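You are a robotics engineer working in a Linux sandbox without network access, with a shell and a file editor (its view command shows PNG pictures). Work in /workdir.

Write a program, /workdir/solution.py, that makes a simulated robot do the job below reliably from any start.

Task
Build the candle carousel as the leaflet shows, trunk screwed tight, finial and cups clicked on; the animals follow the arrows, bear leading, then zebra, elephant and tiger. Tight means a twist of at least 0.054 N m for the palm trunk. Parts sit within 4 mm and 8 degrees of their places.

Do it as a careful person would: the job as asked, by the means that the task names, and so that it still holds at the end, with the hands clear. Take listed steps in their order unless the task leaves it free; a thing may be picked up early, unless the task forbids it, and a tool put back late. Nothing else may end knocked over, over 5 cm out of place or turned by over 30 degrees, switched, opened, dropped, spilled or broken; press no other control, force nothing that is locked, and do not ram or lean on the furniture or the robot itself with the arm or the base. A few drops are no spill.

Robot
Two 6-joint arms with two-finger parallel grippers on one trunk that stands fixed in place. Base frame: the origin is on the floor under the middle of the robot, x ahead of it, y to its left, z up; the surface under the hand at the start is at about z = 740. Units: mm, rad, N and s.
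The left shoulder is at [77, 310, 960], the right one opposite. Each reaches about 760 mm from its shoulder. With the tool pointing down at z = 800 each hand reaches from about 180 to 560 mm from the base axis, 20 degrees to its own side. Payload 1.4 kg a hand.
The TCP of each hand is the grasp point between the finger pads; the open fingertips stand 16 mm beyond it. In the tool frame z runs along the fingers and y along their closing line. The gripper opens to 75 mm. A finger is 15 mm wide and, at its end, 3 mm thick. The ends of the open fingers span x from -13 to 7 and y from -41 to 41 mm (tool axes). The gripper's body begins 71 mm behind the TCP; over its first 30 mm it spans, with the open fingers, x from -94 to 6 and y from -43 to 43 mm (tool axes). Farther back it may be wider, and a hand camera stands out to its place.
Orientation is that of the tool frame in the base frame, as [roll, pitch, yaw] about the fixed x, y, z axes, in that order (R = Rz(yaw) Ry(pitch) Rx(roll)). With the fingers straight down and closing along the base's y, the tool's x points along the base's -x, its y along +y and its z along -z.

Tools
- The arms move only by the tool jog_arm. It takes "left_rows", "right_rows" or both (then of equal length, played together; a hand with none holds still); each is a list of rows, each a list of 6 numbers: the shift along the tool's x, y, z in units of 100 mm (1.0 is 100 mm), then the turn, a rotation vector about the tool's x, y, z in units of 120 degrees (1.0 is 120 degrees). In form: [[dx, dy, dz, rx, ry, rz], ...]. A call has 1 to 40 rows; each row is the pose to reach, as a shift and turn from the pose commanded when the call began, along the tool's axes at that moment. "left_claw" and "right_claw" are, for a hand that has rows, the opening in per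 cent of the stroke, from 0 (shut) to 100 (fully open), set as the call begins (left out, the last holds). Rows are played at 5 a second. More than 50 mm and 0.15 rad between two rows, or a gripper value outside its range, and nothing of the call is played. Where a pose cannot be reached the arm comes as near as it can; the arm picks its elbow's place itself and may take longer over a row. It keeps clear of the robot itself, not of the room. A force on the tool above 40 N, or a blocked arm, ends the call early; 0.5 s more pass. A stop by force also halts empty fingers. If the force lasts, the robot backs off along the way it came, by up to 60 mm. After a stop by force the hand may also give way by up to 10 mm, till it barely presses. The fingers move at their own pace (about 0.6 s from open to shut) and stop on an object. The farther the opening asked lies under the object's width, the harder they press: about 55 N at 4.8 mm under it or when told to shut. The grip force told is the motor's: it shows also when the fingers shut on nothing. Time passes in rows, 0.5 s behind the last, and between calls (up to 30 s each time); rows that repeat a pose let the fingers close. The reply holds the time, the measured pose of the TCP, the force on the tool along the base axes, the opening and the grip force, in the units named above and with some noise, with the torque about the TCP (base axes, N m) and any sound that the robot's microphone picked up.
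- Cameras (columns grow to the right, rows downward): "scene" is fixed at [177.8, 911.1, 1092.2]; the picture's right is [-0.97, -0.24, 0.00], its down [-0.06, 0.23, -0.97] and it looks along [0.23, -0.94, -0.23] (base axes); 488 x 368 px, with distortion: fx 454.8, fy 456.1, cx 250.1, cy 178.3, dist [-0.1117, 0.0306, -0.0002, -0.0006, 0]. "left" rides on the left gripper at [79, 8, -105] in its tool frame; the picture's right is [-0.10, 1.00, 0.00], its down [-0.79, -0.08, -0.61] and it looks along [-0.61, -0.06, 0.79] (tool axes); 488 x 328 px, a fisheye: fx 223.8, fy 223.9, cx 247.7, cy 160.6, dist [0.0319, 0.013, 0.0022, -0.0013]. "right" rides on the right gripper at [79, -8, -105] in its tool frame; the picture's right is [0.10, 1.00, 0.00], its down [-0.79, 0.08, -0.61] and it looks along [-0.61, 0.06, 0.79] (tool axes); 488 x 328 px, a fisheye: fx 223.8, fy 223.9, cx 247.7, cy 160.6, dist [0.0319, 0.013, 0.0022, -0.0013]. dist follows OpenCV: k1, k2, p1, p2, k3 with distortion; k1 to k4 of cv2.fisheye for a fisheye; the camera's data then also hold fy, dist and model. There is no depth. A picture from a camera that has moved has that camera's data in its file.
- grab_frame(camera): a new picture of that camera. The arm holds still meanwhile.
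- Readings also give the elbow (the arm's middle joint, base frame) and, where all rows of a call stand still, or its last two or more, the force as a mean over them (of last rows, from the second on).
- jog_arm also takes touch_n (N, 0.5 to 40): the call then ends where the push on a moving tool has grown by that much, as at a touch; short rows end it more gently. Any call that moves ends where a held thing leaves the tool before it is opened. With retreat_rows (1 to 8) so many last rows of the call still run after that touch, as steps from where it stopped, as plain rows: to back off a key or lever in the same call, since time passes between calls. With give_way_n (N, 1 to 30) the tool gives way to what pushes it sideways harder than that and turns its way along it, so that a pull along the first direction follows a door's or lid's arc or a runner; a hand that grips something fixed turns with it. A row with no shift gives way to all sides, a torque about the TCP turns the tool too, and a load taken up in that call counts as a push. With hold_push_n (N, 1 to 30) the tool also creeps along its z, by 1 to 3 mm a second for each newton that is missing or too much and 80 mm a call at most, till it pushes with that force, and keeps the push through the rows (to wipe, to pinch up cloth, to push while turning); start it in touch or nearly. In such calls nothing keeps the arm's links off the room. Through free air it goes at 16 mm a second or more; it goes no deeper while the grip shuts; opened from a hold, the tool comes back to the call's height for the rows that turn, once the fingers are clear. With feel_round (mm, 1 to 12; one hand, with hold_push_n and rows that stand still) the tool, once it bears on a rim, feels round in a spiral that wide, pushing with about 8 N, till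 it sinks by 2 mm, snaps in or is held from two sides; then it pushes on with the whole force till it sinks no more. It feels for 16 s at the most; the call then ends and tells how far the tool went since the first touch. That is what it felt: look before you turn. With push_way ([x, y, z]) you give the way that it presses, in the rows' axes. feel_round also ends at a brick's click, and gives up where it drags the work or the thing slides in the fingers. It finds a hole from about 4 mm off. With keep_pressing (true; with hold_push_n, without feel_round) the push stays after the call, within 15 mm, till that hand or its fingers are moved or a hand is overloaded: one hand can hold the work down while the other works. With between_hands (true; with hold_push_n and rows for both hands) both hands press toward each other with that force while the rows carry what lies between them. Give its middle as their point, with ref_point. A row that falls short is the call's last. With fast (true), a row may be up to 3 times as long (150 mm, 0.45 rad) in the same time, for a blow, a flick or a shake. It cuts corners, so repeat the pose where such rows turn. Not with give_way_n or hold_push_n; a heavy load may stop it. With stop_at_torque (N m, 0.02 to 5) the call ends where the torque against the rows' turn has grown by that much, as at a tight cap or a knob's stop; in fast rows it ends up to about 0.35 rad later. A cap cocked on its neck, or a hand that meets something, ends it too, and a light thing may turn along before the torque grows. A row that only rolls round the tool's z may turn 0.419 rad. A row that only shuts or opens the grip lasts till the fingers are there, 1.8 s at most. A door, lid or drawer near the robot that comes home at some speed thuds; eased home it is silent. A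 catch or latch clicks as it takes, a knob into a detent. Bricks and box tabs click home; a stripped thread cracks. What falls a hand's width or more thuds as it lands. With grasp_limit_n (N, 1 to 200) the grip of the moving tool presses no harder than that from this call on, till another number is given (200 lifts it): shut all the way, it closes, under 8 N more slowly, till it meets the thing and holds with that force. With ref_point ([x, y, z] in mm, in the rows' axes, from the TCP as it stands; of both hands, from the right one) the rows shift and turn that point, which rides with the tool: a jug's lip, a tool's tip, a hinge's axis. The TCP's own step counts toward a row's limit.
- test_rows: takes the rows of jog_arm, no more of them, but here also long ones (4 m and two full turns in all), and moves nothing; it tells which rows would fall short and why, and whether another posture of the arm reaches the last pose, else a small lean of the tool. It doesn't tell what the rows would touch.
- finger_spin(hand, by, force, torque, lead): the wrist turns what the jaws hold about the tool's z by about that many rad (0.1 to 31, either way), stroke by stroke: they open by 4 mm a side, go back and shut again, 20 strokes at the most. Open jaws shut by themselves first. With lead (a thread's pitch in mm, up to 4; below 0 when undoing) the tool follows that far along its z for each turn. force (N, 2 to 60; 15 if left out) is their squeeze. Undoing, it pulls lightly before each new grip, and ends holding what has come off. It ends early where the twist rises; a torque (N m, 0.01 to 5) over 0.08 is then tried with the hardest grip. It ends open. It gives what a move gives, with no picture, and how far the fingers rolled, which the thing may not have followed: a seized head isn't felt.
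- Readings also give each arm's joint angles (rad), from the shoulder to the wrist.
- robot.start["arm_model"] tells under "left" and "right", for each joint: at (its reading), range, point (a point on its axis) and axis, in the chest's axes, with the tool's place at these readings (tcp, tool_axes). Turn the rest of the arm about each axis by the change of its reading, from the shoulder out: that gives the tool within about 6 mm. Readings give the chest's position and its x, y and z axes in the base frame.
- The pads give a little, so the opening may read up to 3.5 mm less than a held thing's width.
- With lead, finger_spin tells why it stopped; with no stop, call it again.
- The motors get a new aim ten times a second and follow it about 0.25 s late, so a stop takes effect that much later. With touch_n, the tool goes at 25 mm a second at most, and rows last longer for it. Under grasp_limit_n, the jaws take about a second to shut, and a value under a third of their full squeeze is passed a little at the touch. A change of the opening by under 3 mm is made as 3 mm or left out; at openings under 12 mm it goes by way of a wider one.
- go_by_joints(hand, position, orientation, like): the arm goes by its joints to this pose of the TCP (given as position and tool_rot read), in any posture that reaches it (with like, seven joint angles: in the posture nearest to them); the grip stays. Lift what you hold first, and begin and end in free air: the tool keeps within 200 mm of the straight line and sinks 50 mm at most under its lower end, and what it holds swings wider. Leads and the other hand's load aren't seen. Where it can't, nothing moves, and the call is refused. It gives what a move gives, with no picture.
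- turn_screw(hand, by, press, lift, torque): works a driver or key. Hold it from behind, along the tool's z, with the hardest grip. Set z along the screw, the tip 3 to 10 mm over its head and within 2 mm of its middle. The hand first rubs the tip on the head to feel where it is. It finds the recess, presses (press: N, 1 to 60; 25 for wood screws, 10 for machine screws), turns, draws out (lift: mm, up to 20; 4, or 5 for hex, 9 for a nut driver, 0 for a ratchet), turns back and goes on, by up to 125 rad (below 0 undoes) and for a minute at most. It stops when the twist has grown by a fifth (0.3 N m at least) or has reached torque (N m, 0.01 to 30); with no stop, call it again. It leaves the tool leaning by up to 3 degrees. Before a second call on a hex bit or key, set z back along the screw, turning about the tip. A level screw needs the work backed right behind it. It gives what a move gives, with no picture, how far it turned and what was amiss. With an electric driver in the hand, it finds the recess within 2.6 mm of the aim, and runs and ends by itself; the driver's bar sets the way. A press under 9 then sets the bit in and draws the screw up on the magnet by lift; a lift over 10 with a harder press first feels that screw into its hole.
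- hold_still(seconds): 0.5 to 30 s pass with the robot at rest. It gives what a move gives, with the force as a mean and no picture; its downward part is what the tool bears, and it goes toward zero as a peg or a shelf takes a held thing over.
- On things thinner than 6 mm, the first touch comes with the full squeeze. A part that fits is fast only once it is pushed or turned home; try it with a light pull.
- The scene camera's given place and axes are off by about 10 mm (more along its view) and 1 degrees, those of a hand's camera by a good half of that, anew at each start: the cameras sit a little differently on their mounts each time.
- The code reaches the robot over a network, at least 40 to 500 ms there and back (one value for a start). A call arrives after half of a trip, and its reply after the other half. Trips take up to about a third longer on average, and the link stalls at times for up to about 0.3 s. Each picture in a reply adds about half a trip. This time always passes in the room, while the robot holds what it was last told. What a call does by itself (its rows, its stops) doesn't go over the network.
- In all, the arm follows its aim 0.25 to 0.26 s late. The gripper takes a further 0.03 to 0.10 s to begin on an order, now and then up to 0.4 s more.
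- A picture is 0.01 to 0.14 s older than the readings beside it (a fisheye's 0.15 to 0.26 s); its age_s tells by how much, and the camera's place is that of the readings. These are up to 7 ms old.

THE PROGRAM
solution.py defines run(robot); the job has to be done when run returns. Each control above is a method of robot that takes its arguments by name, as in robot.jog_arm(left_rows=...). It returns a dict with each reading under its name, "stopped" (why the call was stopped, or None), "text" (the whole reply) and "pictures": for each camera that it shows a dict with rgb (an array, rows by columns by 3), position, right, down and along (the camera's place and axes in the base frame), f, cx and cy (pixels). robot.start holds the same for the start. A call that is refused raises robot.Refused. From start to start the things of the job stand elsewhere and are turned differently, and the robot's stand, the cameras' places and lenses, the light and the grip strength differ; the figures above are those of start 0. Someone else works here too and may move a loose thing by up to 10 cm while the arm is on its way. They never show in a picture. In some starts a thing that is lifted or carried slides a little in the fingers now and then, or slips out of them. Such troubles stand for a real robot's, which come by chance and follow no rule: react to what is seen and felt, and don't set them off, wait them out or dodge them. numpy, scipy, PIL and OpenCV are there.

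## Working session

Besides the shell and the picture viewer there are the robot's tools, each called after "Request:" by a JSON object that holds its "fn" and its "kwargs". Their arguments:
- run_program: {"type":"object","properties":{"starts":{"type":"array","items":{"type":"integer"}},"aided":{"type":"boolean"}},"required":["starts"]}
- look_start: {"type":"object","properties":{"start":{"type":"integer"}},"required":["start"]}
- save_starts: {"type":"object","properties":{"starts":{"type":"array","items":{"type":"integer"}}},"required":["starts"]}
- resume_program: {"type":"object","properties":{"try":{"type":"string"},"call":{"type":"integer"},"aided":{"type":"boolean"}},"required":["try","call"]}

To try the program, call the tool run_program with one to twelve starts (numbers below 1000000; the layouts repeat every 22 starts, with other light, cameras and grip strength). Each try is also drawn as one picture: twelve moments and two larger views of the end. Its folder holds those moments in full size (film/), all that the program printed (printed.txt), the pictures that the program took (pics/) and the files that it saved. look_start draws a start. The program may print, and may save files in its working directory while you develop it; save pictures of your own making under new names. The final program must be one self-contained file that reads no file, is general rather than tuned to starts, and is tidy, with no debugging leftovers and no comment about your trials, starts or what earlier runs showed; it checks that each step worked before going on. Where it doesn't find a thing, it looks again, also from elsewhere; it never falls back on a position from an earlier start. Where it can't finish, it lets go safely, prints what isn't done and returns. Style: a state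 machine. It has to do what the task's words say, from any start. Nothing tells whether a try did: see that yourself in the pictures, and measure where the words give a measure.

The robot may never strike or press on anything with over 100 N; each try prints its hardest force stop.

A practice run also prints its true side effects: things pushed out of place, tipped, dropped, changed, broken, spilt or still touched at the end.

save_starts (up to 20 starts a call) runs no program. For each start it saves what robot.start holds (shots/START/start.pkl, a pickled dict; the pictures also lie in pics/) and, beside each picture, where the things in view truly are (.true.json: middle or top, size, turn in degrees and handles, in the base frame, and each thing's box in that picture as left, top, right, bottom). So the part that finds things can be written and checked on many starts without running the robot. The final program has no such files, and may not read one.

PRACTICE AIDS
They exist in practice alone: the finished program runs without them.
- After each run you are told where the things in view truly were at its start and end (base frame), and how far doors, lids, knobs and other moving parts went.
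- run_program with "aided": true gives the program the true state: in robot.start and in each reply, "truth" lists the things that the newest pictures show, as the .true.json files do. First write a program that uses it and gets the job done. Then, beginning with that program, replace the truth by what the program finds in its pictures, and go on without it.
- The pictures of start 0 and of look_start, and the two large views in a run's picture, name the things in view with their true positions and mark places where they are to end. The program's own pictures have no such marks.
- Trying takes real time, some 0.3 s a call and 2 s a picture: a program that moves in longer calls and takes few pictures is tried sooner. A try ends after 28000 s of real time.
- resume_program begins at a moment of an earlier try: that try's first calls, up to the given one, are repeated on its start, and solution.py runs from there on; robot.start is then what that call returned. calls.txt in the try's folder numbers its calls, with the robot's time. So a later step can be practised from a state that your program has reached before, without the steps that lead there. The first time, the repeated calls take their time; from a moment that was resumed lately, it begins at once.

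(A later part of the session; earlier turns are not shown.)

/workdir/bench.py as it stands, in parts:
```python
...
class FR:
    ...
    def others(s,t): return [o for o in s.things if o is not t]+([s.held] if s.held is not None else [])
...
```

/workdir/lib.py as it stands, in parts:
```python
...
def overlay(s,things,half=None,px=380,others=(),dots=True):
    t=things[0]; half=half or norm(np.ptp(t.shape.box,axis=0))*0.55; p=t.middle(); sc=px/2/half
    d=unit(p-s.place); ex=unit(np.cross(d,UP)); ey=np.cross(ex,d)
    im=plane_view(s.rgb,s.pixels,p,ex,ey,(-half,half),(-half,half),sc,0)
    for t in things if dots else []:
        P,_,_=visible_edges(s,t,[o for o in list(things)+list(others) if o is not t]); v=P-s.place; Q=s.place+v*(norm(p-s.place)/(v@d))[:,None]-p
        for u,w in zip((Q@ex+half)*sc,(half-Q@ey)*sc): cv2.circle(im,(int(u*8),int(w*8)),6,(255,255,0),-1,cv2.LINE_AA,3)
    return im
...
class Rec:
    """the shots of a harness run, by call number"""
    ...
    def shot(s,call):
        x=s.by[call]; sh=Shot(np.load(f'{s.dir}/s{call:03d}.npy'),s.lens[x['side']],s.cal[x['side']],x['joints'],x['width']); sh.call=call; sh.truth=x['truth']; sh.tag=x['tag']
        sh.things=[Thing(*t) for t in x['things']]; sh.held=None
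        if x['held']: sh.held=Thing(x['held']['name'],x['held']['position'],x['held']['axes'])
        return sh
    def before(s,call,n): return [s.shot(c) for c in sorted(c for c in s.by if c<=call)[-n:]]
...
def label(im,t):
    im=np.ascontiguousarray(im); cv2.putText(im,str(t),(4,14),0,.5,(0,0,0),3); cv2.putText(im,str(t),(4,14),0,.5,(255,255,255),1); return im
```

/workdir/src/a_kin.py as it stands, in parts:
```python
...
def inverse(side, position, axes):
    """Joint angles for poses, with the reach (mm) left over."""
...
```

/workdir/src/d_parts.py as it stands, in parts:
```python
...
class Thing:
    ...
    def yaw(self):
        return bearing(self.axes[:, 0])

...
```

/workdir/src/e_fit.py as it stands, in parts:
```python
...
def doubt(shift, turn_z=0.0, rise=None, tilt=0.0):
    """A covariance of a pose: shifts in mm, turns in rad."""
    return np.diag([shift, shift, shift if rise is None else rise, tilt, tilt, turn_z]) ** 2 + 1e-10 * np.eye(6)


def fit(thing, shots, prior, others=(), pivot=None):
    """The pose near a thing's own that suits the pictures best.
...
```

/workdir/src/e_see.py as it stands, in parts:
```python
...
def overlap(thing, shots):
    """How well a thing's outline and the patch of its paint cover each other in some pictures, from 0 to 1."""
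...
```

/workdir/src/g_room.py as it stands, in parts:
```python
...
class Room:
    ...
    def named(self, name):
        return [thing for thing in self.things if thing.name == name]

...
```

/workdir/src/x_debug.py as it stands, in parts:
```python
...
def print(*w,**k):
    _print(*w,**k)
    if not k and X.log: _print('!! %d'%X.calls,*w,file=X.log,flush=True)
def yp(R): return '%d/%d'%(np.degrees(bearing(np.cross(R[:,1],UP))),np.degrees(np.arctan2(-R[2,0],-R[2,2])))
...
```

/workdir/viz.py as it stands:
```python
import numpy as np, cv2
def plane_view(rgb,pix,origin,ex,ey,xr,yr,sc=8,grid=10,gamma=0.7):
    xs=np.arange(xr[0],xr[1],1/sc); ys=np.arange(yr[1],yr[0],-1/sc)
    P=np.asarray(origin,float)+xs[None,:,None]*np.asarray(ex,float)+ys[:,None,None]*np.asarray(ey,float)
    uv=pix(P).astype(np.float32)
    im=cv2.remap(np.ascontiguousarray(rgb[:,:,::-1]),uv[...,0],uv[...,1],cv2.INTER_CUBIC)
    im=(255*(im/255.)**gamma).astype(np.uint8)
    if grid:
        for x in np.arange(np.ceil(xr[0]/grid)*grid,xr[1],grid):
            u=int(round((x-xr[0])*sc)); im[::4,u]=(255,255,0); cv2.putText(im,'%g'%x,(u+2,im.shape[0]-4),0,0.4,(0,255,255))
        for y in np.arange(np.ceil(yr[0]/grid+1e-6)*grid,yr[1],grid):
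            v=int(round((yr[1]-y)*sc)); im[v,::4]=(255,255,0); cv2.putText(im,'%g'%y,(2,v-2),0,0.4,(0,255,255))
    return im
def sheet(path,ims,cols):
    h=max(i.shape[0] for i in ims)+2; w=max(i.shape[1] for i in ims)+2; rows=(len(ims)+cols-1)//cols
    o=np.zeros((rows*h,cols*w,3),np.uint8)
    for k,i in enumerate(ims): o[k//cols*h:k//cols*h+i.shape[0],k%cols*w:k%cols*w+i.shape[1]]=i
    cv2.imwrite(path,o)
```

View /workdir/v/a.png

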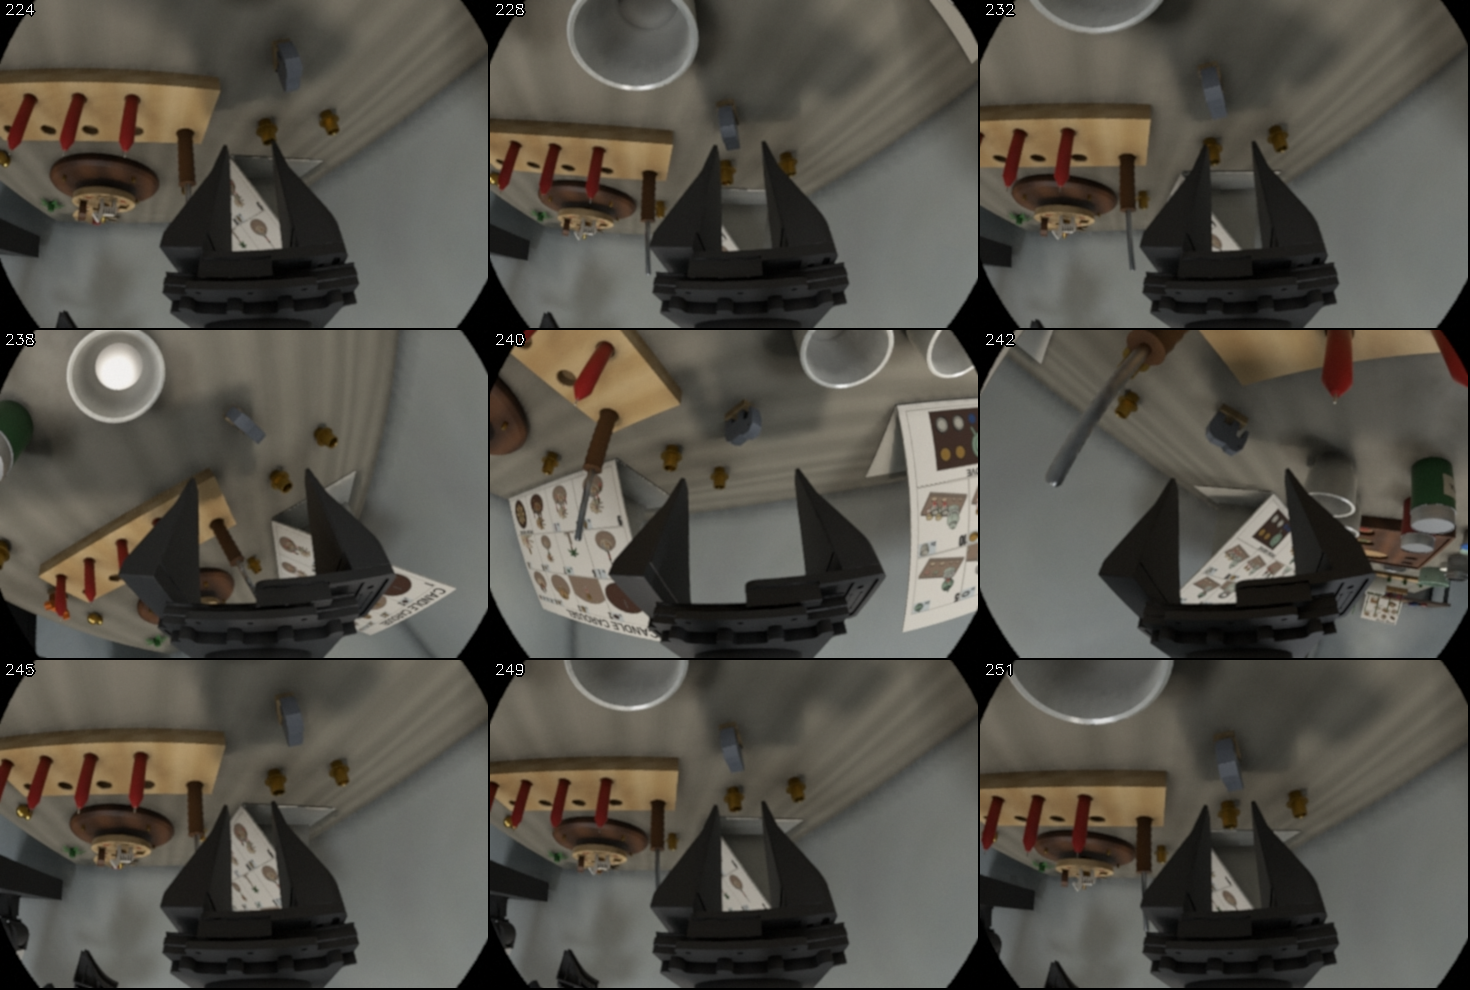

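```bash
cd /workdir && export OMP_NUM_THREADS=1 && cat > t1.py <<'E'
from lib import *
R=Rec('053_start96')
for c in sorted(R.by):
    if 220<c<290:
        t=[t for t in R.by[c]['truth'] if 'elephant' in t['name']]
        print(c,[(x['centre'],x['yaw'],x['tilt']) for x in t])
room=R.room(219); el=room.named('elephant')[0]; print(el.position,np.degrees(el.yaw()))
S=R.before(232,3); ims=[]
for prior in (doubt(0.5,0.02,0.3),doubt(2.5,0.05,0.6)):
    f=fit(el,S,prior,room.others(el)); print(f.position,f.match,overlap(f,S))
    ims+=[label(overlay(s,[f],half=35,px=380),s.call) for s in S]
ims+=[label(overlay(s,[f],half=35,px=380,dots=False),s.call) for s in S]
sheet('v/a.png',ims,3)
E
python3 t1.py
```

```text
224 [([614.0, 178.0, 760.0], 120.0, 0)]
228 [([614.0, 178.0, 760.0], 120.0, 0)]
232 [([614.0, 178.0, 760.0], 120.0, 0)]
236 [([614.0, 178.0, 760.0], 120.0, 0)]
238 [([614.0, 178.0, 760.0], 120.0, 0)]
240 [([614.0, 178.0, 760.0], 120.0, 0)]
242 [([614.0, 178.0, 760.0], 120.0, 0)]
245 [([614.0, 178.0, 760.0], 120.0, 0)]
249 [([614.0, 178.0, 760.0], 120.0, 0)]
251 [([614.0, 178.0, 760.0], 120.0, 0)]
256 [([614.0, 178.0, 760.0], 120.0, 0)]
260 [([614.0, 178.0, 760.0], 120.0, 0)]
264 [([614.0, 178.0, 760.0], 120.0, 0)]
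268 [([614.0, 178.0, 760.0], 120.0, 0)]
272 [([614.0, 178.0, 760.0], 120.0, 0)]
274 [([605.0, 172.0, 761.0], 122.0, 30)]
278 [([595.0, 166.0, 747.0], 121.0, 94)]
280 [([595.0, 166.0, 747.0], 121.0, 94)]
282 [([595.0, 166.0, 747.0], 121.0, 94)]
284 [([595.0, 166.0, 747.0], 121.0, 94)]
289 [([595.0, 166.0, 747.0], 121.0, 94)]
[615.1 176.2 740.1] 120.8064042329003
[616.57 176.46 740.2 ] 0.3547163484163875 0.6526717557251909
[619.66 174.56 739.98] 0.4185239597481409 0.73671875
```

View /workdir/v/a.png

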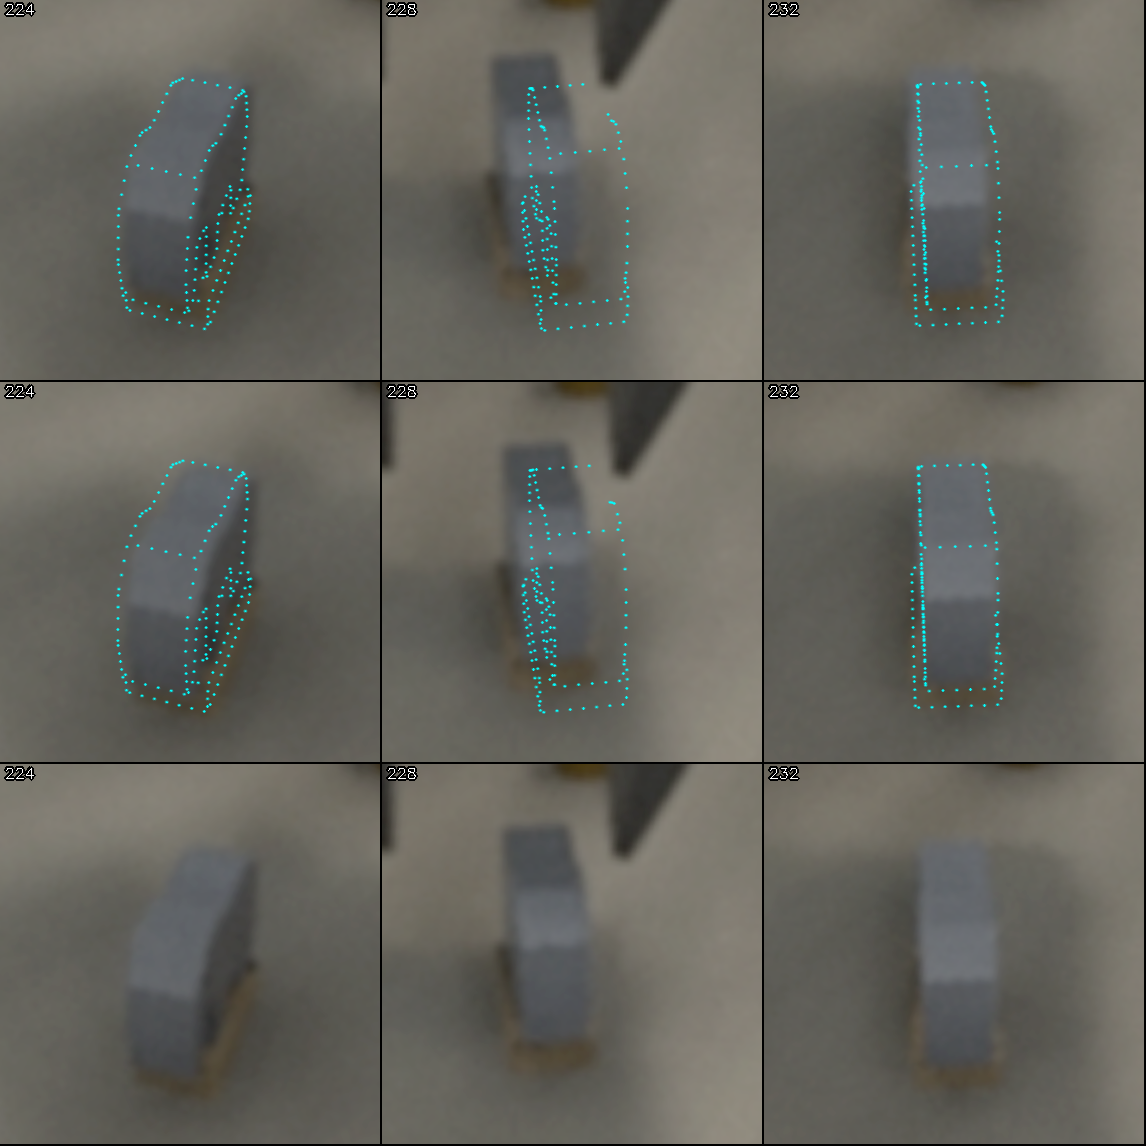

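```bash
cd /workdir && export OMP_NUM_THREADS=1 && grep -E 'moving' runs/053_start96/log.txt | head -20; grep -c moving runs/053_start*/log.txt; sed -n '220,233p' runs/053_start96/calls.txt; cat > t2.py <<'E'
from lib import *
R=Rec('053_start96')
for c in (224,228,232,245,249,251,256,260,264,268,272,274):
    s=R.shot(c); print(c,np.round(R.by[c]['joints'],3),s.tcp,s.place,yp(s.tool), R.cal['left'].inverse(s.tcp,s.tool)[1])
E
python3 t2.py; cat src/a_kin.py | sed -n 1,141p
```

```text
  226 moving [-2.9 -0.3 -7.2]
  230 moving [-4.8  0.6 -2.5]
  247 moving [-1.5 -0.2 -2.3]
  254 moving [-2.6  0.8 -2.8]
  258 moving [ 7.3 -0.1 10.2]
  262 moving [ 2.9 -1.1  4.2]
  270 moving [ 2.3 -0.1 -2.1]
runs/053_start88/log.txt:4
runs/053_start89/log.txt:1
runs/053_start90/log.txt:0
runs/053_start91/log.txt:3
runs/053_start92/log.txt:2
runs/053_start93/log.txt:3
runs/053_start94/log.txt:2
runs/053_start95/log.txt:3
runs/053_start96/log.txt:7
runs/053_start97/log.txt:0
runs/053_start98/log.txt:1
runs/053_start99/log.txt:0
220 363.0 s jog_arm
221 363.9 s go_by_joints
222 365.1 s jog_arm
223 368.5 s jog_arm
224 368.7 s grab_frame
225 371.0 s jog_arm
226 371.3 s grab_frame
227 372.7 s hold_still
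228 373.0 s grab_frame
229 374.7 s jog_arm
230 374.9 s grab_frame
231 376.3 s hold_still
232 376.6 s grab_frame
233 378.2 s hold_still
224 [-0.24  0.94 -0.54 -0.76 -0.27 -0.84] [574.4  154.66 841.89] [515.98 267.39 900.77] -62/27 39.606613509402905
228 [-0.13  1.29 -1.14 -0.41 -0.31 -0.95] [612.11 209.68 818.49] [557.08 321.8  881.65] -62/25 2.171404189780219
232 [-0.19  1.17 -0.89 -0.63 -0.29 -0.9 ] [616.93 178.29 824.3 ] [557.42 291.09 881.95] -62/27 11.90312624820666
245 [-0.2   0.94 -0.55 -0.71 -0.4  -0.94] [573.16 160.74 845.26] [526.35 282.73 895.4 ] -66/31 37.84669732520564
249 [-0.12  1.17 -0.98 -0.47 -0.42 -1.01] [606.71 198.15 841.97] [559.81 319.55 893.46] -66/30 7.685768518149644
251 [-0.15  1.26 -1.03 -0.52 -0.41 -0.98] [612.72 179.11 811.03] [566.07 300.62 862.48] -66/30 5.599444372296887
256 [-0.21  0.98 -0.58 -0.73 -0.35 -0.81] [574.61 157.06 834.  ] [516.65 272.72 887.41] -60/29 35.3883770606227
260 [-0.11  1.32 -1.17 -0.45 -0.4  -0.92] [620.8  206.26 813.32] [563.06 322.6  865.48] -61/30 1.5987388631283466
264 [-0.16  1.26 -1.03 -0.56 -0.38 -0.87] [619.03 176.89 814.85] [560.25 293.42 865.38] -60/31 5.425647630800313
268 [-0.14  0.9  -0.47 -0.83 -0.62 -1.03] [584.09 160.73 863.36] [547.16 293.91 885.46] -71/43 46.77133979942192
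272 [-0.06  1.33 -1.15 -0.49 -0.65 -1.11] [629.71 197.04 819.41] [592.87 329.82 843.89] -71/42 1.9779423989733687
274 [-0.1   1.16 -0.81 -0.77 -0.63 -1.07] [630.6  175.01 821.91] [592.62 307.97 843.53] -71/43 17.117408317546506
"""Builds the candle carousel.

The hands' cameras survey the table, which also calibrates the arms.  A state machine then takes the
leaflet's steps in turn: it plans a hold, picks the part, sets it on its seat, fastens it and checks it.
"""
from collections import Counter
from contextlib import suppress
from functools import cache, partial

import cv2
import numpy as np
from scipy import linalg, ndimage, optimize, sparse, spatial
from scipy.spatial.transform import Rotation

cv2.setNumThreads(1)

# ---------------------------------------------------------------- geometry

UP = np.array([0.0, 0.0, 1.0])
DOWN = np.diag([-1.0, 1.0, -1.0])
TABLE = 740.0


def rotation(axis, angle):
    """Rotations about a base axis, one for each angle."""
    i, j = (axis + 1) % 3, (axis + 2) % 3
    m = np.zeros(np.shape(angle) + (3, 3))
    m[..., axis, axis], m[..., i, i], m[..., j, j] = 1, np.cos(angle), np.cos(angle)
    m[..., j, i], m[..., i, j] = np.sin(angle), -np.sin(angle)
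    return m


rot_x, rot_y, rot_z = (partial(rotation, axis) for axis in range(3))


def turn(vector):
    return Rotation.from_rotvec(vector).as_matrix()


def turn_between(a, b):
    """The rotation vector, in base axes, that takes orientation a to b."""
    return Rotation.from_matrix(b @ a.mT).as_rotvec()


def wrap(angle, period=2 * np.pi):
    return (angle + period / 2) % period - period / 2


def norm(v):
    return np.sqrt(np.einsum("...i,...i", v, v))


def unit(v):
    return v / np.maximum(norm(v), 1e-9)[..., None]


def heading(angle):
    return rot_z(angle)[..., 0]


def bearing(v):
    return np.arctan2(v[..., 1], v[..., 0])


def skew(v):
    o = np.zeros(len(v))
    return np.stack([o, -v[:, 2], v[:, 1], v[:, 2], o, -v[:, 0], -v[:, 1], v[:, 0], o], 1).reshape(-1, 3, 3)


def tool_axes(yaw, pitch, roll=0.0):
    """Fingers down, swung forward by pitch and facing yaw (rad)."""
    return rot_z(yaw) @ rot_y(-pitch) @ rot_x(roll) @ DOWN


# -------------------------------------------------------------- kinematics

SIDES = ("right", "left")
SHOULDER = {"right": np.array([60.0, -300.0, 960.0]), "left": np.array([60.0, 300.0, 960.0])}
UPPER_ARM, FOREARM, FOREARM_BEND, WRIST_LINK = 264.0, np.hypot(245, 60), np.arctan2(245, 60), 74.0
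WRIST_TO_TCP = np.array([44.0, 0.0, 166.3])
JOINT_LOW = np.array([-2.5, -1.535, -1.535, -3.106, -1.535, -2.059])
JOINT_HIGH = np.array([2.5, 2.059, 1.483, -0.035, 1.535, 2.059])


def chain(side, q):
    """Joint origins, joint axes, TCP and tool axes for six joint angles, or for rows of them."""
    q = np.moveaxis(q, -1, 0)
    swing = rot_z(q[0])
    link = swing @ rot_y(q[1] + q[2] + q[3])
    shoulder = SHOULDER[side] + 20 * swing[..., 0]
    elbow = shoulder + UPPER_ARM * (swing @ rot_y(q[1]))[..., 2]
    hinge = elbow + FOREARM * (swing @ rot_y(q[1] + q[2] + FOREARM_BEND))[..., 2]
    wrist = hinge - WRIST_LINK * link[..., 2]
    axes = link @ rot_x(q[4]) @ rot_z(q[5]) @ DOWN
    return (np.stack([shoulder - 20 * swing[..., 0], shoulder, elbow, hinge, wrist, wrist], -2),
            np.stack([swing[..., 2], *[swing[..., 1]] * 3, link[..., 0], -axes[..., 2]], -2),
            wrist + axes @ WRIST_TO_TCP, axes)


def forward(side, q):
    return chain(side, q)[2:]


def jacobian(side, q, point=None):
    """Shift of a point that rides with the tool, and its turn, for each joint."""
    origins, joint_axes, tcp, _ = chain(side, q)
    levers = (tcp if point is None else point)[..., None, :] - origins
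    return np.concatenate([np.cross(joint_axes, levers), joint_axes], -1).mT


def inverse(side, position, axes):
    """Joint angles for poses, with the reach (mm) left over."""
    wrist = position - axes @ WRIST_TO_TCP - SHOULDER[side]
    q0 = np.arctan2(wrist[..., 1], wrist[..., 0])
    c, s = np.cos(q0)[..., None], np.sin(q0)[..., None]
    m = axes @ DOWN
    ahead, across = c * m[..., 0, :] + s * m[..., 1, :], c * m[..., 1, :] - s * m[..., 0, :]
    lean = np.arctan2(ahead[..., 2], m[..., 2, 2])
    x = np.hypot(wrist[..., 0], wrist[..., 1]) - 20 + WRIST_LINK * np.sin(lean)
    z = wrist[..., 2] + WRIST_LINK * np.cos(lean)
    span = np.hypot(x, z)
    bend = np.arccos(np.clip((span ** 2 - UPPER_ARM ** 2 - FOREARM ** 2) / (2 * UPPER_ARM * FOREARM), -1, 1))
    q1 = np.arctan2(x, z) - np.arctan2(FOREARM * np.sin(bend), UPPER_ARM + FOREARM * np.cos(bend))
    q2 = bend - FOREARM_BEND
    q = np.stack([q0, q1, q2, lean - q1 - q2, np.arcsin(np.clip(-across[..., 2], -1, 1)),
                  np.arctan2(across[..., 0], across[..., 1])], -1)
    return q, UPPER_ARM + FOREARM - span


def travel_left(q):
    """How far (rad) the joint that is nearest to a stop still has to go."""
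    return np.minimum(q - JOINT_LOW, JOINT_HIGH - q).min(-1)


def holding_torques(side, q):
    """Rough torques (N m) with which the joints bear the arm's weight."""
    origins, joint_axes, _, axes = chain(side, q)
    masses = ((1.5, origins[..., 1:3, :].mean(-2), 2), (1.0, origins[..., 2:4, :].mean(-2), 3),
              (0.8, origins[..., 4, :], 4), (0.7, origins[..., 4, :] + 70 * axes[..., 2], 6))
    return sum(9.81e-3 * mass * np.cross(joint_axes, centre[..., None, :] - origins)[..., 2] * (np.arange(6) < joints)
               for mass, centre, joints in masses)
```

```bash
cd /workdir && cat src/b_cam.py src/c_cal.py
```

```text
# ----------------------------------------------------------------- cameras

MOUNT = {"right": (np.array([79.25, -7.8, -104.8]), turn([-0.5336, -0.4841, 1.4153])),
         "left": (np.array([79.25, 7.8, -104.8]), turn([-0.4966, -0.5476, 1.6016]))}
SAG = np.array([0.0, 0.65, 0.3, 6.0, 20.0, 0.0]) * 1e-3   # rad per N m of holding torque
PLAY = 2.0e-3                                            # backlash of the first joint, rad


class Lens:
    """The fisheye model of a hand camera."""

    def __init__(self, picture):
        self.focal = np.array([picture["f"], picture["fy"]])
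        self.centre = np.array([picture["cx"], picture["cy"]])
        self.terms = np.r_[np.asarray(picture["dist"])[::-1], 1.0]
        self.size = np.array(picture["rgb"].shape[1::-1])
        self.angles = np.linspace(0, 1.5, 1500)
        self.radii = self.angles * np.polyval(self.terms, self.angles ** 2)

    def pixels(self, points):
        r = np.maximum(np.hypot(points[..., 0], points[..., 1]), 1e-9)
        angle = np.minimum(np.arctan2(r, points[..., 2]), 1.5)
        scale = angle * np.polyval(self.terms, angle * angle) / r
        return self.centre + self.focal * points[..., :2] * scale[..., None]

    def rays(self, pixels):
        flat = (pixels - self.centre) / self.focal
        r = np.maximum(norm(flat), 1e-9)
        angle = np.interp(r, self.radii, self.angles)
        return np.concatenate([flat * (np.sin(angle) / r)[..., None], np.cos(angle)[..., None]], -1)


class Calibration:
    """How one arm's joints, camera and shoulder truly sit, against what is read.

    Its values: six joint offsets, the camera's shift and twist on its mount, the TCP's
    error in the middle of the arm's range, and the tilt of the whole arm about that point.
    """

    SPREAD = np.r_[0.012, 0.008, 0.008, 0.045, 0.04, 0.025, 3.5, 3.5, 9.0, [0.008] * 3, [3.0] * 3, 0.005, 0.007]
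    USUAL = np.r_[np.zeros(16), -0.006]

    def __init__(self, side):
        self.side, self.values, self.table_hue = side, self.USUAL.copy(), None
        self.middle = SHOULDER[side] + [260, 0, 0]
        self.lever = jacobian(side, inverse(side, self.middle, DOWN)[0])[:3]

    def stand(self):
        return self.values[12:15] - self.lever @ self.values[:6]

    def tilt(self):
        return turn(np.r_[self.values[15:], 0.0])

    def true_joints(self, q):
        return q + self.values[:6] - SAG * holding_torques(self.side, q)

    def motor_joints(self, q):
        return q - self.values[:6] + SAG * holding_torques(self.side, q)

    def forward(self, true_joints):
        position, axes = forward(self.side, true_joints)
        return self.middle + (position + self.stand() - self.middle) @ self.tilt().T, self.tilt() @ axes

    def inverse(self, position, axes):
        return inverse(self.side, (position - self.middle) @ self.tilt() + self.middle - self.stand(), self.tilt().T @ axes)

    def mount(self):
        place, axes = MOUNT[self.side]
        return place + axes @ self.values[6:9], turn(self.values[9:12]) @ axes


class Shot:
    """A hand camera's picture and where the hand was when it was taken."""

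    def __init__(self, rgb, lens, calibration, joints, width):
        self.rgb, self.lens, self.calibration, self.joints, self.width = rgb, lens, calibration, joints, width
        self.side = calibration.side
        self.slack, self.paints, self.doubt = np.zeros(6), None, np.zeros((3, 3))
        self.locate()
        self.covered = hand_mask(self, self, 3)

    def locate(self):
        self.true_joints = self.calibration.true_joints(self.joints) + self.slack
        self.tcp, self.tool = self.calibration.forward(self.true_joints)
        place, axes = self.calibration.mount()
        self.place, self.axes = self.tcp + self.tool @ place, self.tool @ axes

    def pixels(self, points):
        return self.lens.pixels((points - self.place) @ self.axes)

    def rays(self, pixels):
        return self.lens.rays(pixels) @ self.axes.T

    def on_level(self, pixels, z):
        rays = self.rays(pixels)
        return self.place + rays * ((z - self.place[2]) / np.minimum(rays[..., 2], -1e-3))[..., None]


def tool_of_picture(side, picture):
    """The hand's pose that goes with a picture's camera, if that sits at its usual place."""
    place, axes = MOUNT[side]
    tool = Rotation.from_matrix(np.array([picture["right"], picture["down"], picture["along"]]).T @ axes.T).as_matrix()
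    return np.asarray(picture["position"]) - tool @ place, tool


# A finger in slices: z along the tool, its back's x, its thickness.  Its front lies at x = FINGER_FRONT.
FINGER = np.array([[15.0, -4, 2.5], [5, -13, 3.8], [-15, -30, 7], [-28, -43, 12.5], [-42, -61, 18], [-55, -88, 23], [-72, -94, 23]])
FINGER_FRONT = 7.0


def disc(radius):
    return cv2.getStructuringElement(cv2.MORPH_ELLIPSE, (2 * radius + 1,) * 2)


def hand_mask(shot, hand, margin, fingers=(-1, 1)):
    """The pixels of a picture that a hand, with these of its fingers, or the rim of the lens covers."""
    blocks = [[(x, y, z) for x in np.linspace(-94, 7, 4) for y in np.linspace(-45, 45, 7) for z in (-67, -100, -140)]]
    for side in fingers:
        for pair in zip(FINGER, FINGER[1:]):
            blocks.append([(x, side * (hand.width / 2 + y), z) for z, back, thick in pair
                           for x, y in ((FINGER_FRONT, 0), (FINGER_FRONT, thick), (back, 0), (back, 3))])
    mask = np.zeros(shot.rgb.shape[:2], np.uint8)
    for block in blocks:
        outline = cv2.convexHull(shot.pixels(hand.tcp + block @ hand.tool.T).astype(np.float32))
        cv2.fillConvexPoly(mask, np.round(outline * 16).astype(np.int32), 1, shift=4)
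    rows, columns = np.ogrid[:mask.shape[0], :mask.shape[1]]
    mask |= np.hypot(columns - shot.lens.centre[0], rows - shot.lens.centre[1]) > 1.1 * shot.lens.focal[0]
    return cv2.dilate(mask, disc(margin)) > 0


def finger_sheets(hand):
    """The outlines of a hand's fingers in the room."""
    outline = np.r_[FINGER[:, 1::-1], [[FINGER_FRONT, FINGER[k, 0]] for k in (-1, 0)]]
    return hand.tcp + np.array([np.insert(outline, 1, side * (hand.width / 2 + 2), axis=1) for side in (-1, 1)]) @ hand.tool.T

# -------------------------------------------------------- self-calibration

JOINT_SLACK = np.array([0.8, 0.5, 0.5, 0.5, 0.6, 0.5]) * 1e-3


def features(shot):
    """Rays and descriptors of the corners that a picture shows beside the hand."""
    sift = cv2.SIFT_create(contrastThreshold=0.015, enable_precise_upscale=True)
    points, codes = sift.detectAndCompute(cv2.cvtColor(shot.rgb, cv2.COLOR_RGB2GRAY),
                                          (~hand_mask(shot, shot, 6)).astype(np.uint8))
    small = [i for i, point in enumerate(points) if point.size < 10]
    if len(small) < 2:
        return np.tile(UP, (2, 1)), np.zeros((2, 128), np.float32)
    codes = codes[small]
    return shot.lens.rays(np.array([points[i].pt for i in small])), np.sqrt(codes / codes.sum(1, keepdims=True))


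def match_features(codes):
    """Pairs of feature numbers that look alike, counted through all pictures."""
    first = np.cumsum([0] + [len(c) for c in codes])
    pairs = []
    for i in range(len(codes)):
        for j in range(i):
            alike = codes[i] @ codes[j].T
            rows, best = np.arange(len(alike)), alike.argmax(1)
            mutual = alike.argmax(0)[best] == rows
            score = alike[rows, best]
            alike[rows, best] = 0
            good = mutual & (1 - score < 0.55 * (1 - alike.max(1)))
            pairs.append(np.stack([first[i] + rows[good], first[j] + best[good]], 1))
    return np.vstack(pairs)


def link_tracks(shots, shot_of, rays, pairs, tolerance):
    """Joins the pairs whose rays meet into points seen thrice or more."""
    origins = np.array([s.place for s in shots])[shot_of]
    ways = np.einsum("nij,nj->ni", np.array([s.axes for s in shots])[shot_of], rays)
    a, b = pairs.T
    normal, base = np.cross(ways[a], ways[b]), origins[b] - origins[a]
    square = np.maximum((normal ** 2).sum(1), 1e-9)
    along_a = (np.cross(base, ways[b]) * normal).sum(1) / square
    along_b = (np.cross(base, ways[a]) * normal).sum(1) / square
    end_a, end_b = origins[a] + ways[a] * along_a[:, None], origins[b] + ways[b] * along_b[:, None]
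    meet = ((np.minimum(along_a, along_b) > 60) & (np.maximum(along_a, along_b) < 1000)
            & (norm(end_a - end_b) < tolerance * (along_a + along_b) / 2) & (end_a[:, 2] > TABLE - 20 - 800 * tolerance))
    graph = sparse.coo_matrix((np.ones(meet.sum()), (a[meet], b[meet])), shape=(len(rays),) * 2)
    label = sparse.csgraph.connected_components(graph, directed=False)[1]
    key = label * len(shots) + shot_of
    keep = np.bincount(key)[key] == 1
    keep &= np.bincount(label[keep], minlength=label.max() + 1)[label] >= 3
    point_of = np.unique(label[keep], return_inverse=True)[1]
    across = np.eye(3) - ways[keep, :, None] * ways[keep, None]
    matrices = sum_by(point_of, across) + 1e-6 * np.eye(3)
    targets = sum_by(point_of, np.einsum("nij,nj->ni", across, origins[keep]))
    return keep, point_of, np.linalg.solve(matrices, targets[..., None])[..., 0]


def sum_by(index, values, count=None):
    total = np.zeros((count or index.max() + 1,) + values.shape[1:])
    np.add.at(total, index, values)
    return total


def adjust_bundle(shots, calibrations, shot_of, point_of, rays, points, scale):
    """One Gauss-Newton step on the calibrations, the pictures' joints and the points."""
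    count, focal = len(shots), shots[0].lens.focal[0]
    to_point = points[point_of] - np.array([s.place for s in shots])[shot_of]
    way = unit(to_point)
    seen = np.einsum("nij,nj->ni", np.array([s.axes for s in shots])[shot_of], rays)
    error = (way - seen) * focal
    weight = (1 / (1 + (norm(error) / scale) ** 2) / max(0.7 * scale, 0.5))[:, None, None]
    by_point = weight * (np.eye(3) - way[:, :, None] * way[:, None]) * (focal / norm(to_point))[:, None, None]
    by_camera = np.concatenate([-by_point, weight * skew(seen) * focal], 2)
    weighted = error[..., None] * weight
    point_inverse = np.linalg.inv(sum_by(point_of, by_point.mT @ by_point) + 1e-6 * np.eye(3))
    point_slope = sum_by(point_of, by_point.mT @ weighted)[..., 0]
    coupling = np.zeros((count, 6, len(points), 3))
    coupling[shot_of, :, point_of, :] = by_camera.mT @ by_point
    eased = np.einsum("apj,pjk->apk", coupling.reshape(6 * count, -1, 3), point_inverse).reshape(6 * count, -1)
    coupling = coupling.reshape(6 * count, -1)
    normal = linalg.block_diag(*sum_by(shot_of, by_camera.mT @ by_camera, count)) - eased @ coupling.T
    slope = sum_by(shot_of, by_camera.mT @ weighted, count).ravel() - eased @ point_slope.ravel()

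    size = len(Calibration.USUAL)
    link = np.zeros((6 * count, 2 * size + 6 * count))
    for i, shot in enumerate(shots):
        calibration = shot.calibration
        tcp, tool = forward(shot.side, shot.true_joints)
        by_joint = jacobian(shot.side, shot.true_joints, tcp + tool @ calibration.mount()[0])
        by_tilt = np.vstack([np.cross(np.eye(2, 3), shot.place - calibration.middle).T, np.eye(3, 2)])
        by_value = np.hstack([by_joint, linalg.block_diag(shot.axes, shot.tool), np.eye(6, 3), by_tilt])
        by_value[:3, :6] -= calibration.lever
        first = size * SIDES.index(shot.side)
        link[6 * i:6 * i + 6, first:first + size] = by_value
        link[6 * i:6 * i + 6, 2 * size + 6 * i:2 * size + 6 * i + 6] = by_joint
    state = np.concatenate([c.values for c in calibrations] + [s.slack for s in shots])
    usual = np.r_[np.tile(Calibration.USUAL, 2), np.zeros(6 * count)]
    prior = np.r_[np.tile(Calibration.SPREAD, 2), np.tile(JOINT_SLACK, count)] ** -2
    step = -np.linalg.solve(link.T @ normal @ link + np.diag(prior), link.T @ slope + prior * (state - usual))
    state += step
    for calibration, values in zip(calibrations, state[:2 * size].reshape(2, size)):
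        calibration.values = values
    for shot, slack in zip(shots, state[2 * size:].reshape(count, 6)):
        shot.slack = slack
        shot.locate()
    pull = point_slope + (coupling.T @ (link @ step)).reshape(-1, 3)
    return points - np.einsum("pjk,pk->pj", point_inverse, pull), norm(error)


def calibrate(shots, calibrations):
    """Fits both arms' calibrations to the pictures; gives each picture's count of agreeing corners."""
    rays, codes = zip(*(features(s) for s in shots))
    shot_of = np.repeat(np.arange(len(shots)), [len(r) for r in rays])
    rays, pairs = np.vstack(rays), match_features(codes)
    for tolerance, scales in ((0.12, (30, 20, 12, 8, 5, 3, 2)), (0.012, (2, 1.5, 1, 1, 1))):
        keep, point_of, points = link_tracks(shots, shot_of, rays, pairs, tolerance)
        for scale in scales:
            points, error = adjust_bundle(shots, calibrations, shot_of[keep], point_of, rays[keep], points, scale)
    return np.bincount(shot_of[keep][error < 1], minlength=len(shots))


def level(shots, calibrations, feet):
    """Tilts and lifts both arms' frames so that points known to lie on the table do; gives that plane."""
    design = np.c_[np.ones(len(feet)), feet[:, :2] - [450, -100]]
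    weights = np.ones(len(feet))
    for _ in range(6):
        weighted = design.T * weights / 0.5 ** 2
        plane = np.linalg.solve(weighted @ design + np.diag(np.array([6.0, 0.01, 0.01]) ** -2), weighted @ (feet[:, 2] - TABLE))
        weights = 1 / (1 + (feet[:, 2] - TABLE - design @ plane) ** 2)
    tilt, pivot = np.array([-plane[2], plane[1], 0.0]), np.array([450, -100, TABLE + plane[0]])
    for calibration in calibrations:
        calibration.values[12:15] += np.cross(tilt, calibration.middle - pivot) - plane[0] * UP
        calibration.values[15:] += tilt[:2]
    for shot in shots:
        shot.locate()
    return plane
```

```bash
cd /workdir && grep -vE 'moving|watched|aligned' runs/053_start92/log.txt | awk '($1+0>=570 && $1+0<=1395) || ($1=="!!" && $2<1392)' | grep -vE 'sight base|in hand|peck.*MISS' | cut -c1-200 | head -120
```

```text
571 t905 cpu63 VERIFY fan
  577 sight trunk [ 565.7 -122.3  808. ] moved [ 0.2 -0.5 -0. ] [0. 0. 0.] 0.71 46.73
  577 on seat fan [ 0.2  0.  -0. ] [-0.  0. -0.] 0.76 evidence 533.46
577 t911 cpu64 PLAN finial
  577 fetch finial [ 735.4 -174.2  749. ] 7.98 start 4.05 right width 27.00 hold 2.99 -> [ 493.7 -330.9  749. ]
577 t911 cpu65 PICK finial
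  582 sight finial [ 733.1 -175.   747.9] moved [-2.3 -0.8 -1.1] [0.1 2.7 4.3] 0.75 113.94
!! 582 pick: no room for the right hand at the finial
582 t918 cpu65 RECOVER finial
583 t919 cpu65 PLAN finial
  583 fetch finial [ 733.1 -175.   747.9] 9.15 start 5.49 right width 24.00 hold 2.65 -> [ 493.6 -329.9  748.9]
583 t919 cpu66 PICK finial
  588 sight finial [ 732.8 -174.9  748.6] moved [-0.3  0.1  0.7] [-0.1 -0.6 -0.9] 0.75 121.56
!! 588 pick: no room for the right hand at the finial
588 t925 cpu66 RECOVER finial
589 t926 cpu66 PLAN finial
  589 fetch finial [ 732.8 -174.9  748.6] 10.63 start 5.90 right width 27.00 hold 4.33 -> [433.6 194.9 748.9]
589 t926 cpu68 PICK finial
  593 sight finial [ 733.6 -175.9  748.7] moved [ 0.8 -0.9  0.1] [ 0.1 -0.2 -0.3] 0.74 126.16
  599 gripped finial [-1.1  0.7 -3.8] 18.80 [ 0.1  0.  -0.7] |T [733.0, -171.0, 750.0] 83 [ 719.9 -175.7  750.3] 40/51
601 t940 cpu68 SET_DOWN finial
612 t959 cpu68 PLAN finial
  612 plan finial [432.6 196.1 748.9] 8.02 start 4.00 right 0/-35 [-7.4  0.  23.7] -> [ 565.7 -122.3  929. ]
612 t959 cpu68 PICK finial
  618 sight finial [428.1 200.9 748.9] moved [-4.5  4.8  0. ] [ 2.6 -1.5 17.8] 0.81 153.56
  622 gripped finial [0.2 0.2 0.5] 18.80 [0.5 0.9 1.4] |T [422.0, 198.0, 750.0] 85 [415.  196.8 750.2] 17/49
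624 t973 cpu69 INSERT finial
  636 sight fan [ 567.  -122.5  900.1] moved [ 1.2 -0.2  0.1] [ 0. -0.  0.] 0.74 91.68
  642 peck finial 137/-37 [0. 0. 0.] [0.6 0.7 6.2] to [ 0.3  0.6 -6.4] [3.5 4.  2.2] |T [573.0, -123.0, 944.0] 4 [ 567.3 -122.   945.5] IN
644 t1004 cpu69 VERIFY finial
  650 sight fan [ 566.8 -121.7  899.9] moved [-0.1  0.8 -0.1] [-0. -0. -0.] 0.77 39.01
  650 on seat finial [ 1.  -0.7  1.3] [-0.1 -0.   0. ] 0.82 evidence 102.52
650 t1010 cpu69 CLICK finial
  650 grip plan finial 1.79 right 0/35 [ 8.9  0.  15.7]
  656 sight finial [ 566.1 -122.8  931. ] moved [-0.7 -1.1  2. ] [-0.  0. -0.] 0.74 193.71
  661 gripped finial [ 0.   0.3 -1.3] 18.80 [ 0.4 -1.   0.5] |T [573.0, -122.0, 943.0] 0 [ 566.1 -122.8  942.8] 17/34
  662 CALL jog_arm None snap []
  662 pushed 22.00 [-0.9  0.  -1.4] [-1.6 -0.9  0.1] 1
662 t1028 cpu70 VERIFY finial
665 t1032 cpu70 PLAN cup
  665 plan cup [424.7 -92.8 739.9] 2.82 start 1.67 left 0/55 [21.3  0.  21.9] -> [510.1 -68.5 758. ]
667 t1037 cpu70 PICK cup
  674 sight cup [425.3 -93.2 739.6] moved [ 0.7 -0.5 -0.3] [-0.  0. -0.] 0.73 284.75
  677 gripped cup [-0.6 -0.  -0.2] 15.80 [-0.  -0.5  1. ] |T [375.0, -76.0, 755.0] 0 [425.3 -93.2 754.6] -50/54
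679 t1051 cpu71 INSERT cup
  680 CALL jog_arm stopped in row 5 (left hand): the held thing left the tool; the commanded pose is now the measured one None []
!! 680 insert: stopped in row 5 (left hand): the held thing left the tool; the commanded pose is now the measured one
680 t1054 cpu71 RECOVER cup
!! 681 the cup has slipped out of the fingers
683 t1058 cpu71 SEARCH 
  694 sight cup [369.9 -76.  739.9] moved [-0.3 -0.8 -0.1] [-0.  0. -0.] 0.77 234.84
694 t1082 cpu72 PLAN cup
  694 plan cup [370.2 -75.3 740. ] 2.82 start 1.67 left 0/55 [21.3  0.  21.9] -> [510.1 -68.5 758. ]
696 t1089 cpu73 PICK cup
  703 sight cup [370.9 -75.4 739.8] moved [ 0.7 -0.1 -0.1] [-0.  0. -0.] 0.74 293.09
  708 gripped cup [ 0.  -0.6  0.7] 15.60 [-0.3 -1.1  0.7] |T [376.0, -77.0, 755.0] 1 [370.9 -75.4 754.8] -50/55
710 t1105 cpu73 INSERT cup
!! 856 insert: the cup does not go in
856 t1292 cpu81 RECOVER cup
868 t1311 cpu82 PLAN cup
  868 plan cup [403.7  -2.8 740. ] 2.83 start 1.68 left 0/55 [21.3  0.  21.9] -> [512.4 -68.3 758. ]
868 t1311 cpu83 PICK cup
  875 sight cup [404.7  -2.  739.9] moved [ 1.   0.8 -0.1] [0. 0. 0.] 0.74 288.29
  881 gripped cup [-0.8  0.5 -3. ] 15.80 [ 0.9 -1.   0.7] |T [409.0, -2.0, 755.0] 1 [404.7  -2.  754.9] -40/54
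883 t1326 cpu83 INSERT cup
!! 1029 insert: the cup does not go in
1029 t1523 cpu93 RECOVER cup
1041 t1542 cpu93 PLAN cup
  1041 plan cup [405.7  -3.  739.9] 2.83 start 1.68 left 0/55 [21.3  0.  21.9] -> [513. -68. 758.]
1041 t1542 cpu94 PICK cup
  1048 sight cup [405.7  -1.7 739.9] moved [-0.1  1.3 -0.1] [-0. -0.  0.] 0.75 288.49
  1052 gripped cup [-0.4  0.1  0.2] 15.80 [ 0.3 -0.4  1. ] |T [410.0, -2.0, 755.0] 1 [405.7  -1.7 754.9] -40/54
1054 t1556 cpu95 INSERT cup
  1069 peck cup -39/52 [0. 0. 0.] [ 0.  -0.1  4. ] to [-0.4  0.2 -7.4] [-0.8  0.3 -0.2] |T [517.0, -69.0, 775.0] 3 [512.5 -68.1 774.5] IN
1071 t1580 cpu96 VERIFY cup
  1077 on seat cup [0.1 0.6 2.4] [-0.6  0.1 -0. ] 0.70 evidence 294.64
1077 t1585 cpu96 CLICK cup
  1077 grip plan cup 4.14 right 0/59 [22.5  0.  20. ]
  1086 sight cup [512. -67. 759.] moved [0.2 0.3 1. ] [ 0.  0. -0.] 0.69 294.71
  1090 gripped cup [-0.1 -0.6 -0.8] 16.70 [ 0.1  0.  -0.2] |T [517.0, -69.0, 774.0] 0 [512. -67. 773.] -18/59
  1091 CALL jog_arm None snap []
  1091 pushed 27.00 [-1.6  1.9 -0. ] [3.2 1.1 0.1] 1
1091 t1612 cpu98 VERIFY cup
1094 t1616 cpu98 PLAN cup
  1094 plan cup [563.4 196.5 739.9] 11.17 start 1.69 left 0/50 [19.9  0.  23.7] -> ('rest', array([405.,   0., 740.]))
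1096 t1624 cpu99 PICK cup
  1101 sight cup [563.  196.4 739.9] moved [-0.4 -0.1  0. ] [ 0. -0.  0.] 0.75 198.80
  1107 gripped cup [-2.  -1.1 -1.9] 16.50 [ 0.5 -2.1  1.4] |T [516.0, -69.0, 773.0] 0 [563.  196.4 754.9] 0/49
1109 t1640 cpu100 SET_DOWN cup
1121 t1660 cpu100 PLAN cup
  1121 plan cup [406.9  -1.4 740. ] 3.07 start 1.68 right 0/55 [21.3  0.  21.9] -> [ 514.7 -177.2  758. ]
1123 t1666 cpu101 PICK cup
  1130 sight cup [405.1  -1.4 739.2] moved [-1.8  0.  -0.8] [-0.  0.  0.] 0.70 289.42
  1136 gripped cup [ 0.4  0.3 -0.3] 16.70 [0. 0. 0.] |T [516.0, -69.0, 773.0] 0 [405.1  -1.4 754.2] 40/55
1138 t1683 cpu102 INSERT cup
  1193 peck cup 40/54 [1. 0. 0.] [-0.1 -0.1  3.1] to [ 0.1 -0.9 -7.7] [-1.2 -0.3  2.8] |T [516.0, -69.0, 773.0] 0 [ 514.5 -180.3  773.5] IN
1195 t1767 cpu104 VERIFY cup
  1201 on seat cup [ 1.1 -0.7  1.6] [-0.1 -0.4  0. ] 0.70 evidence 294.74
1201 t1773 cpu105 CLICK cup
  1201 grip plan cup 3.86 right 0/55 [22.8  0.  25.9]
  1207 sight cup [ 512.2 -180.6  759.3] moved [ 0.1 -1.8  1.3] [-0.  0. -0.] 0.68 291.16
  1213 gripped cup [ 0.6 -0.8  0.2] 16.70 [ 0.1  0.  -0.1] |T [516.0, -69.0, 773.0] 0 [ 512.2 -180.6  773. ] 40/55
  1214 CALL jog_arm None snap []
  1214 pushed 27.00 [-0.2  0.4 -1.2] [-1.  -1.2  0.2] 1
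1214 t1790 cpu105 VERIFY cup
1217 t1794 cpu105 TOW 
  1217 grip plan cup 2.28 right 0/59 [22.5  0.  20. ]
  1223 sight cup [ 512.7 -178.9  757.5] moved [ 0.5  1.7 -0.5] [ 0. -0.  0.] 0.68 265.91
  1228 gripped cup [ 0.5  0.4 -0.1] 15.80 [ 0.4 -1.7  0. ] |T [516.0, -69.0, 773.0] 0 [ 512.7 -178.9  773. ] 20/60
  1230 towed [-68.9 -57.9   0. ] [-66.2 -50.3   0.2] 1.00
1238 t1819 cpu107 PLAN cup
  1238 fetch cup [701.6 192.2 739.9] 8.40 start 4.25 left width 21.00 hold 3.91 -> [420. -15. 740.]
1240 t1826 cpu109 PICK cup
  1249 sight cup [701.3 192.  739.2] moved [-0.4 -0.2 -0.7] [ 0.  0. -0.] 0.74 269.61
  1253 gripped cup [ 0.4 -0.4 -0.2] 15.60 [0.3 0.4 0.5] |T [449.0, -118.0, 773.0] 0 [701.3 192.  754.2] -2/60
1255 t1844 cpu109 SET_DOWN cup
1267 t1863 cpu110 PLAN cup
  1267 plan cup [421.9 -15.7 740. ] 5.55 start 2.48 right 0/-35 [-14.9   0.   28.3] -> [ 554.6 -114.5  758. ]
1269 t1869 cpu110 PICK cup
  1276 sight cup [420.2 -14.1 740.2] moved [-1.7  1.7  0.2] [-0.  0. -0.] 0.76 231.30
```

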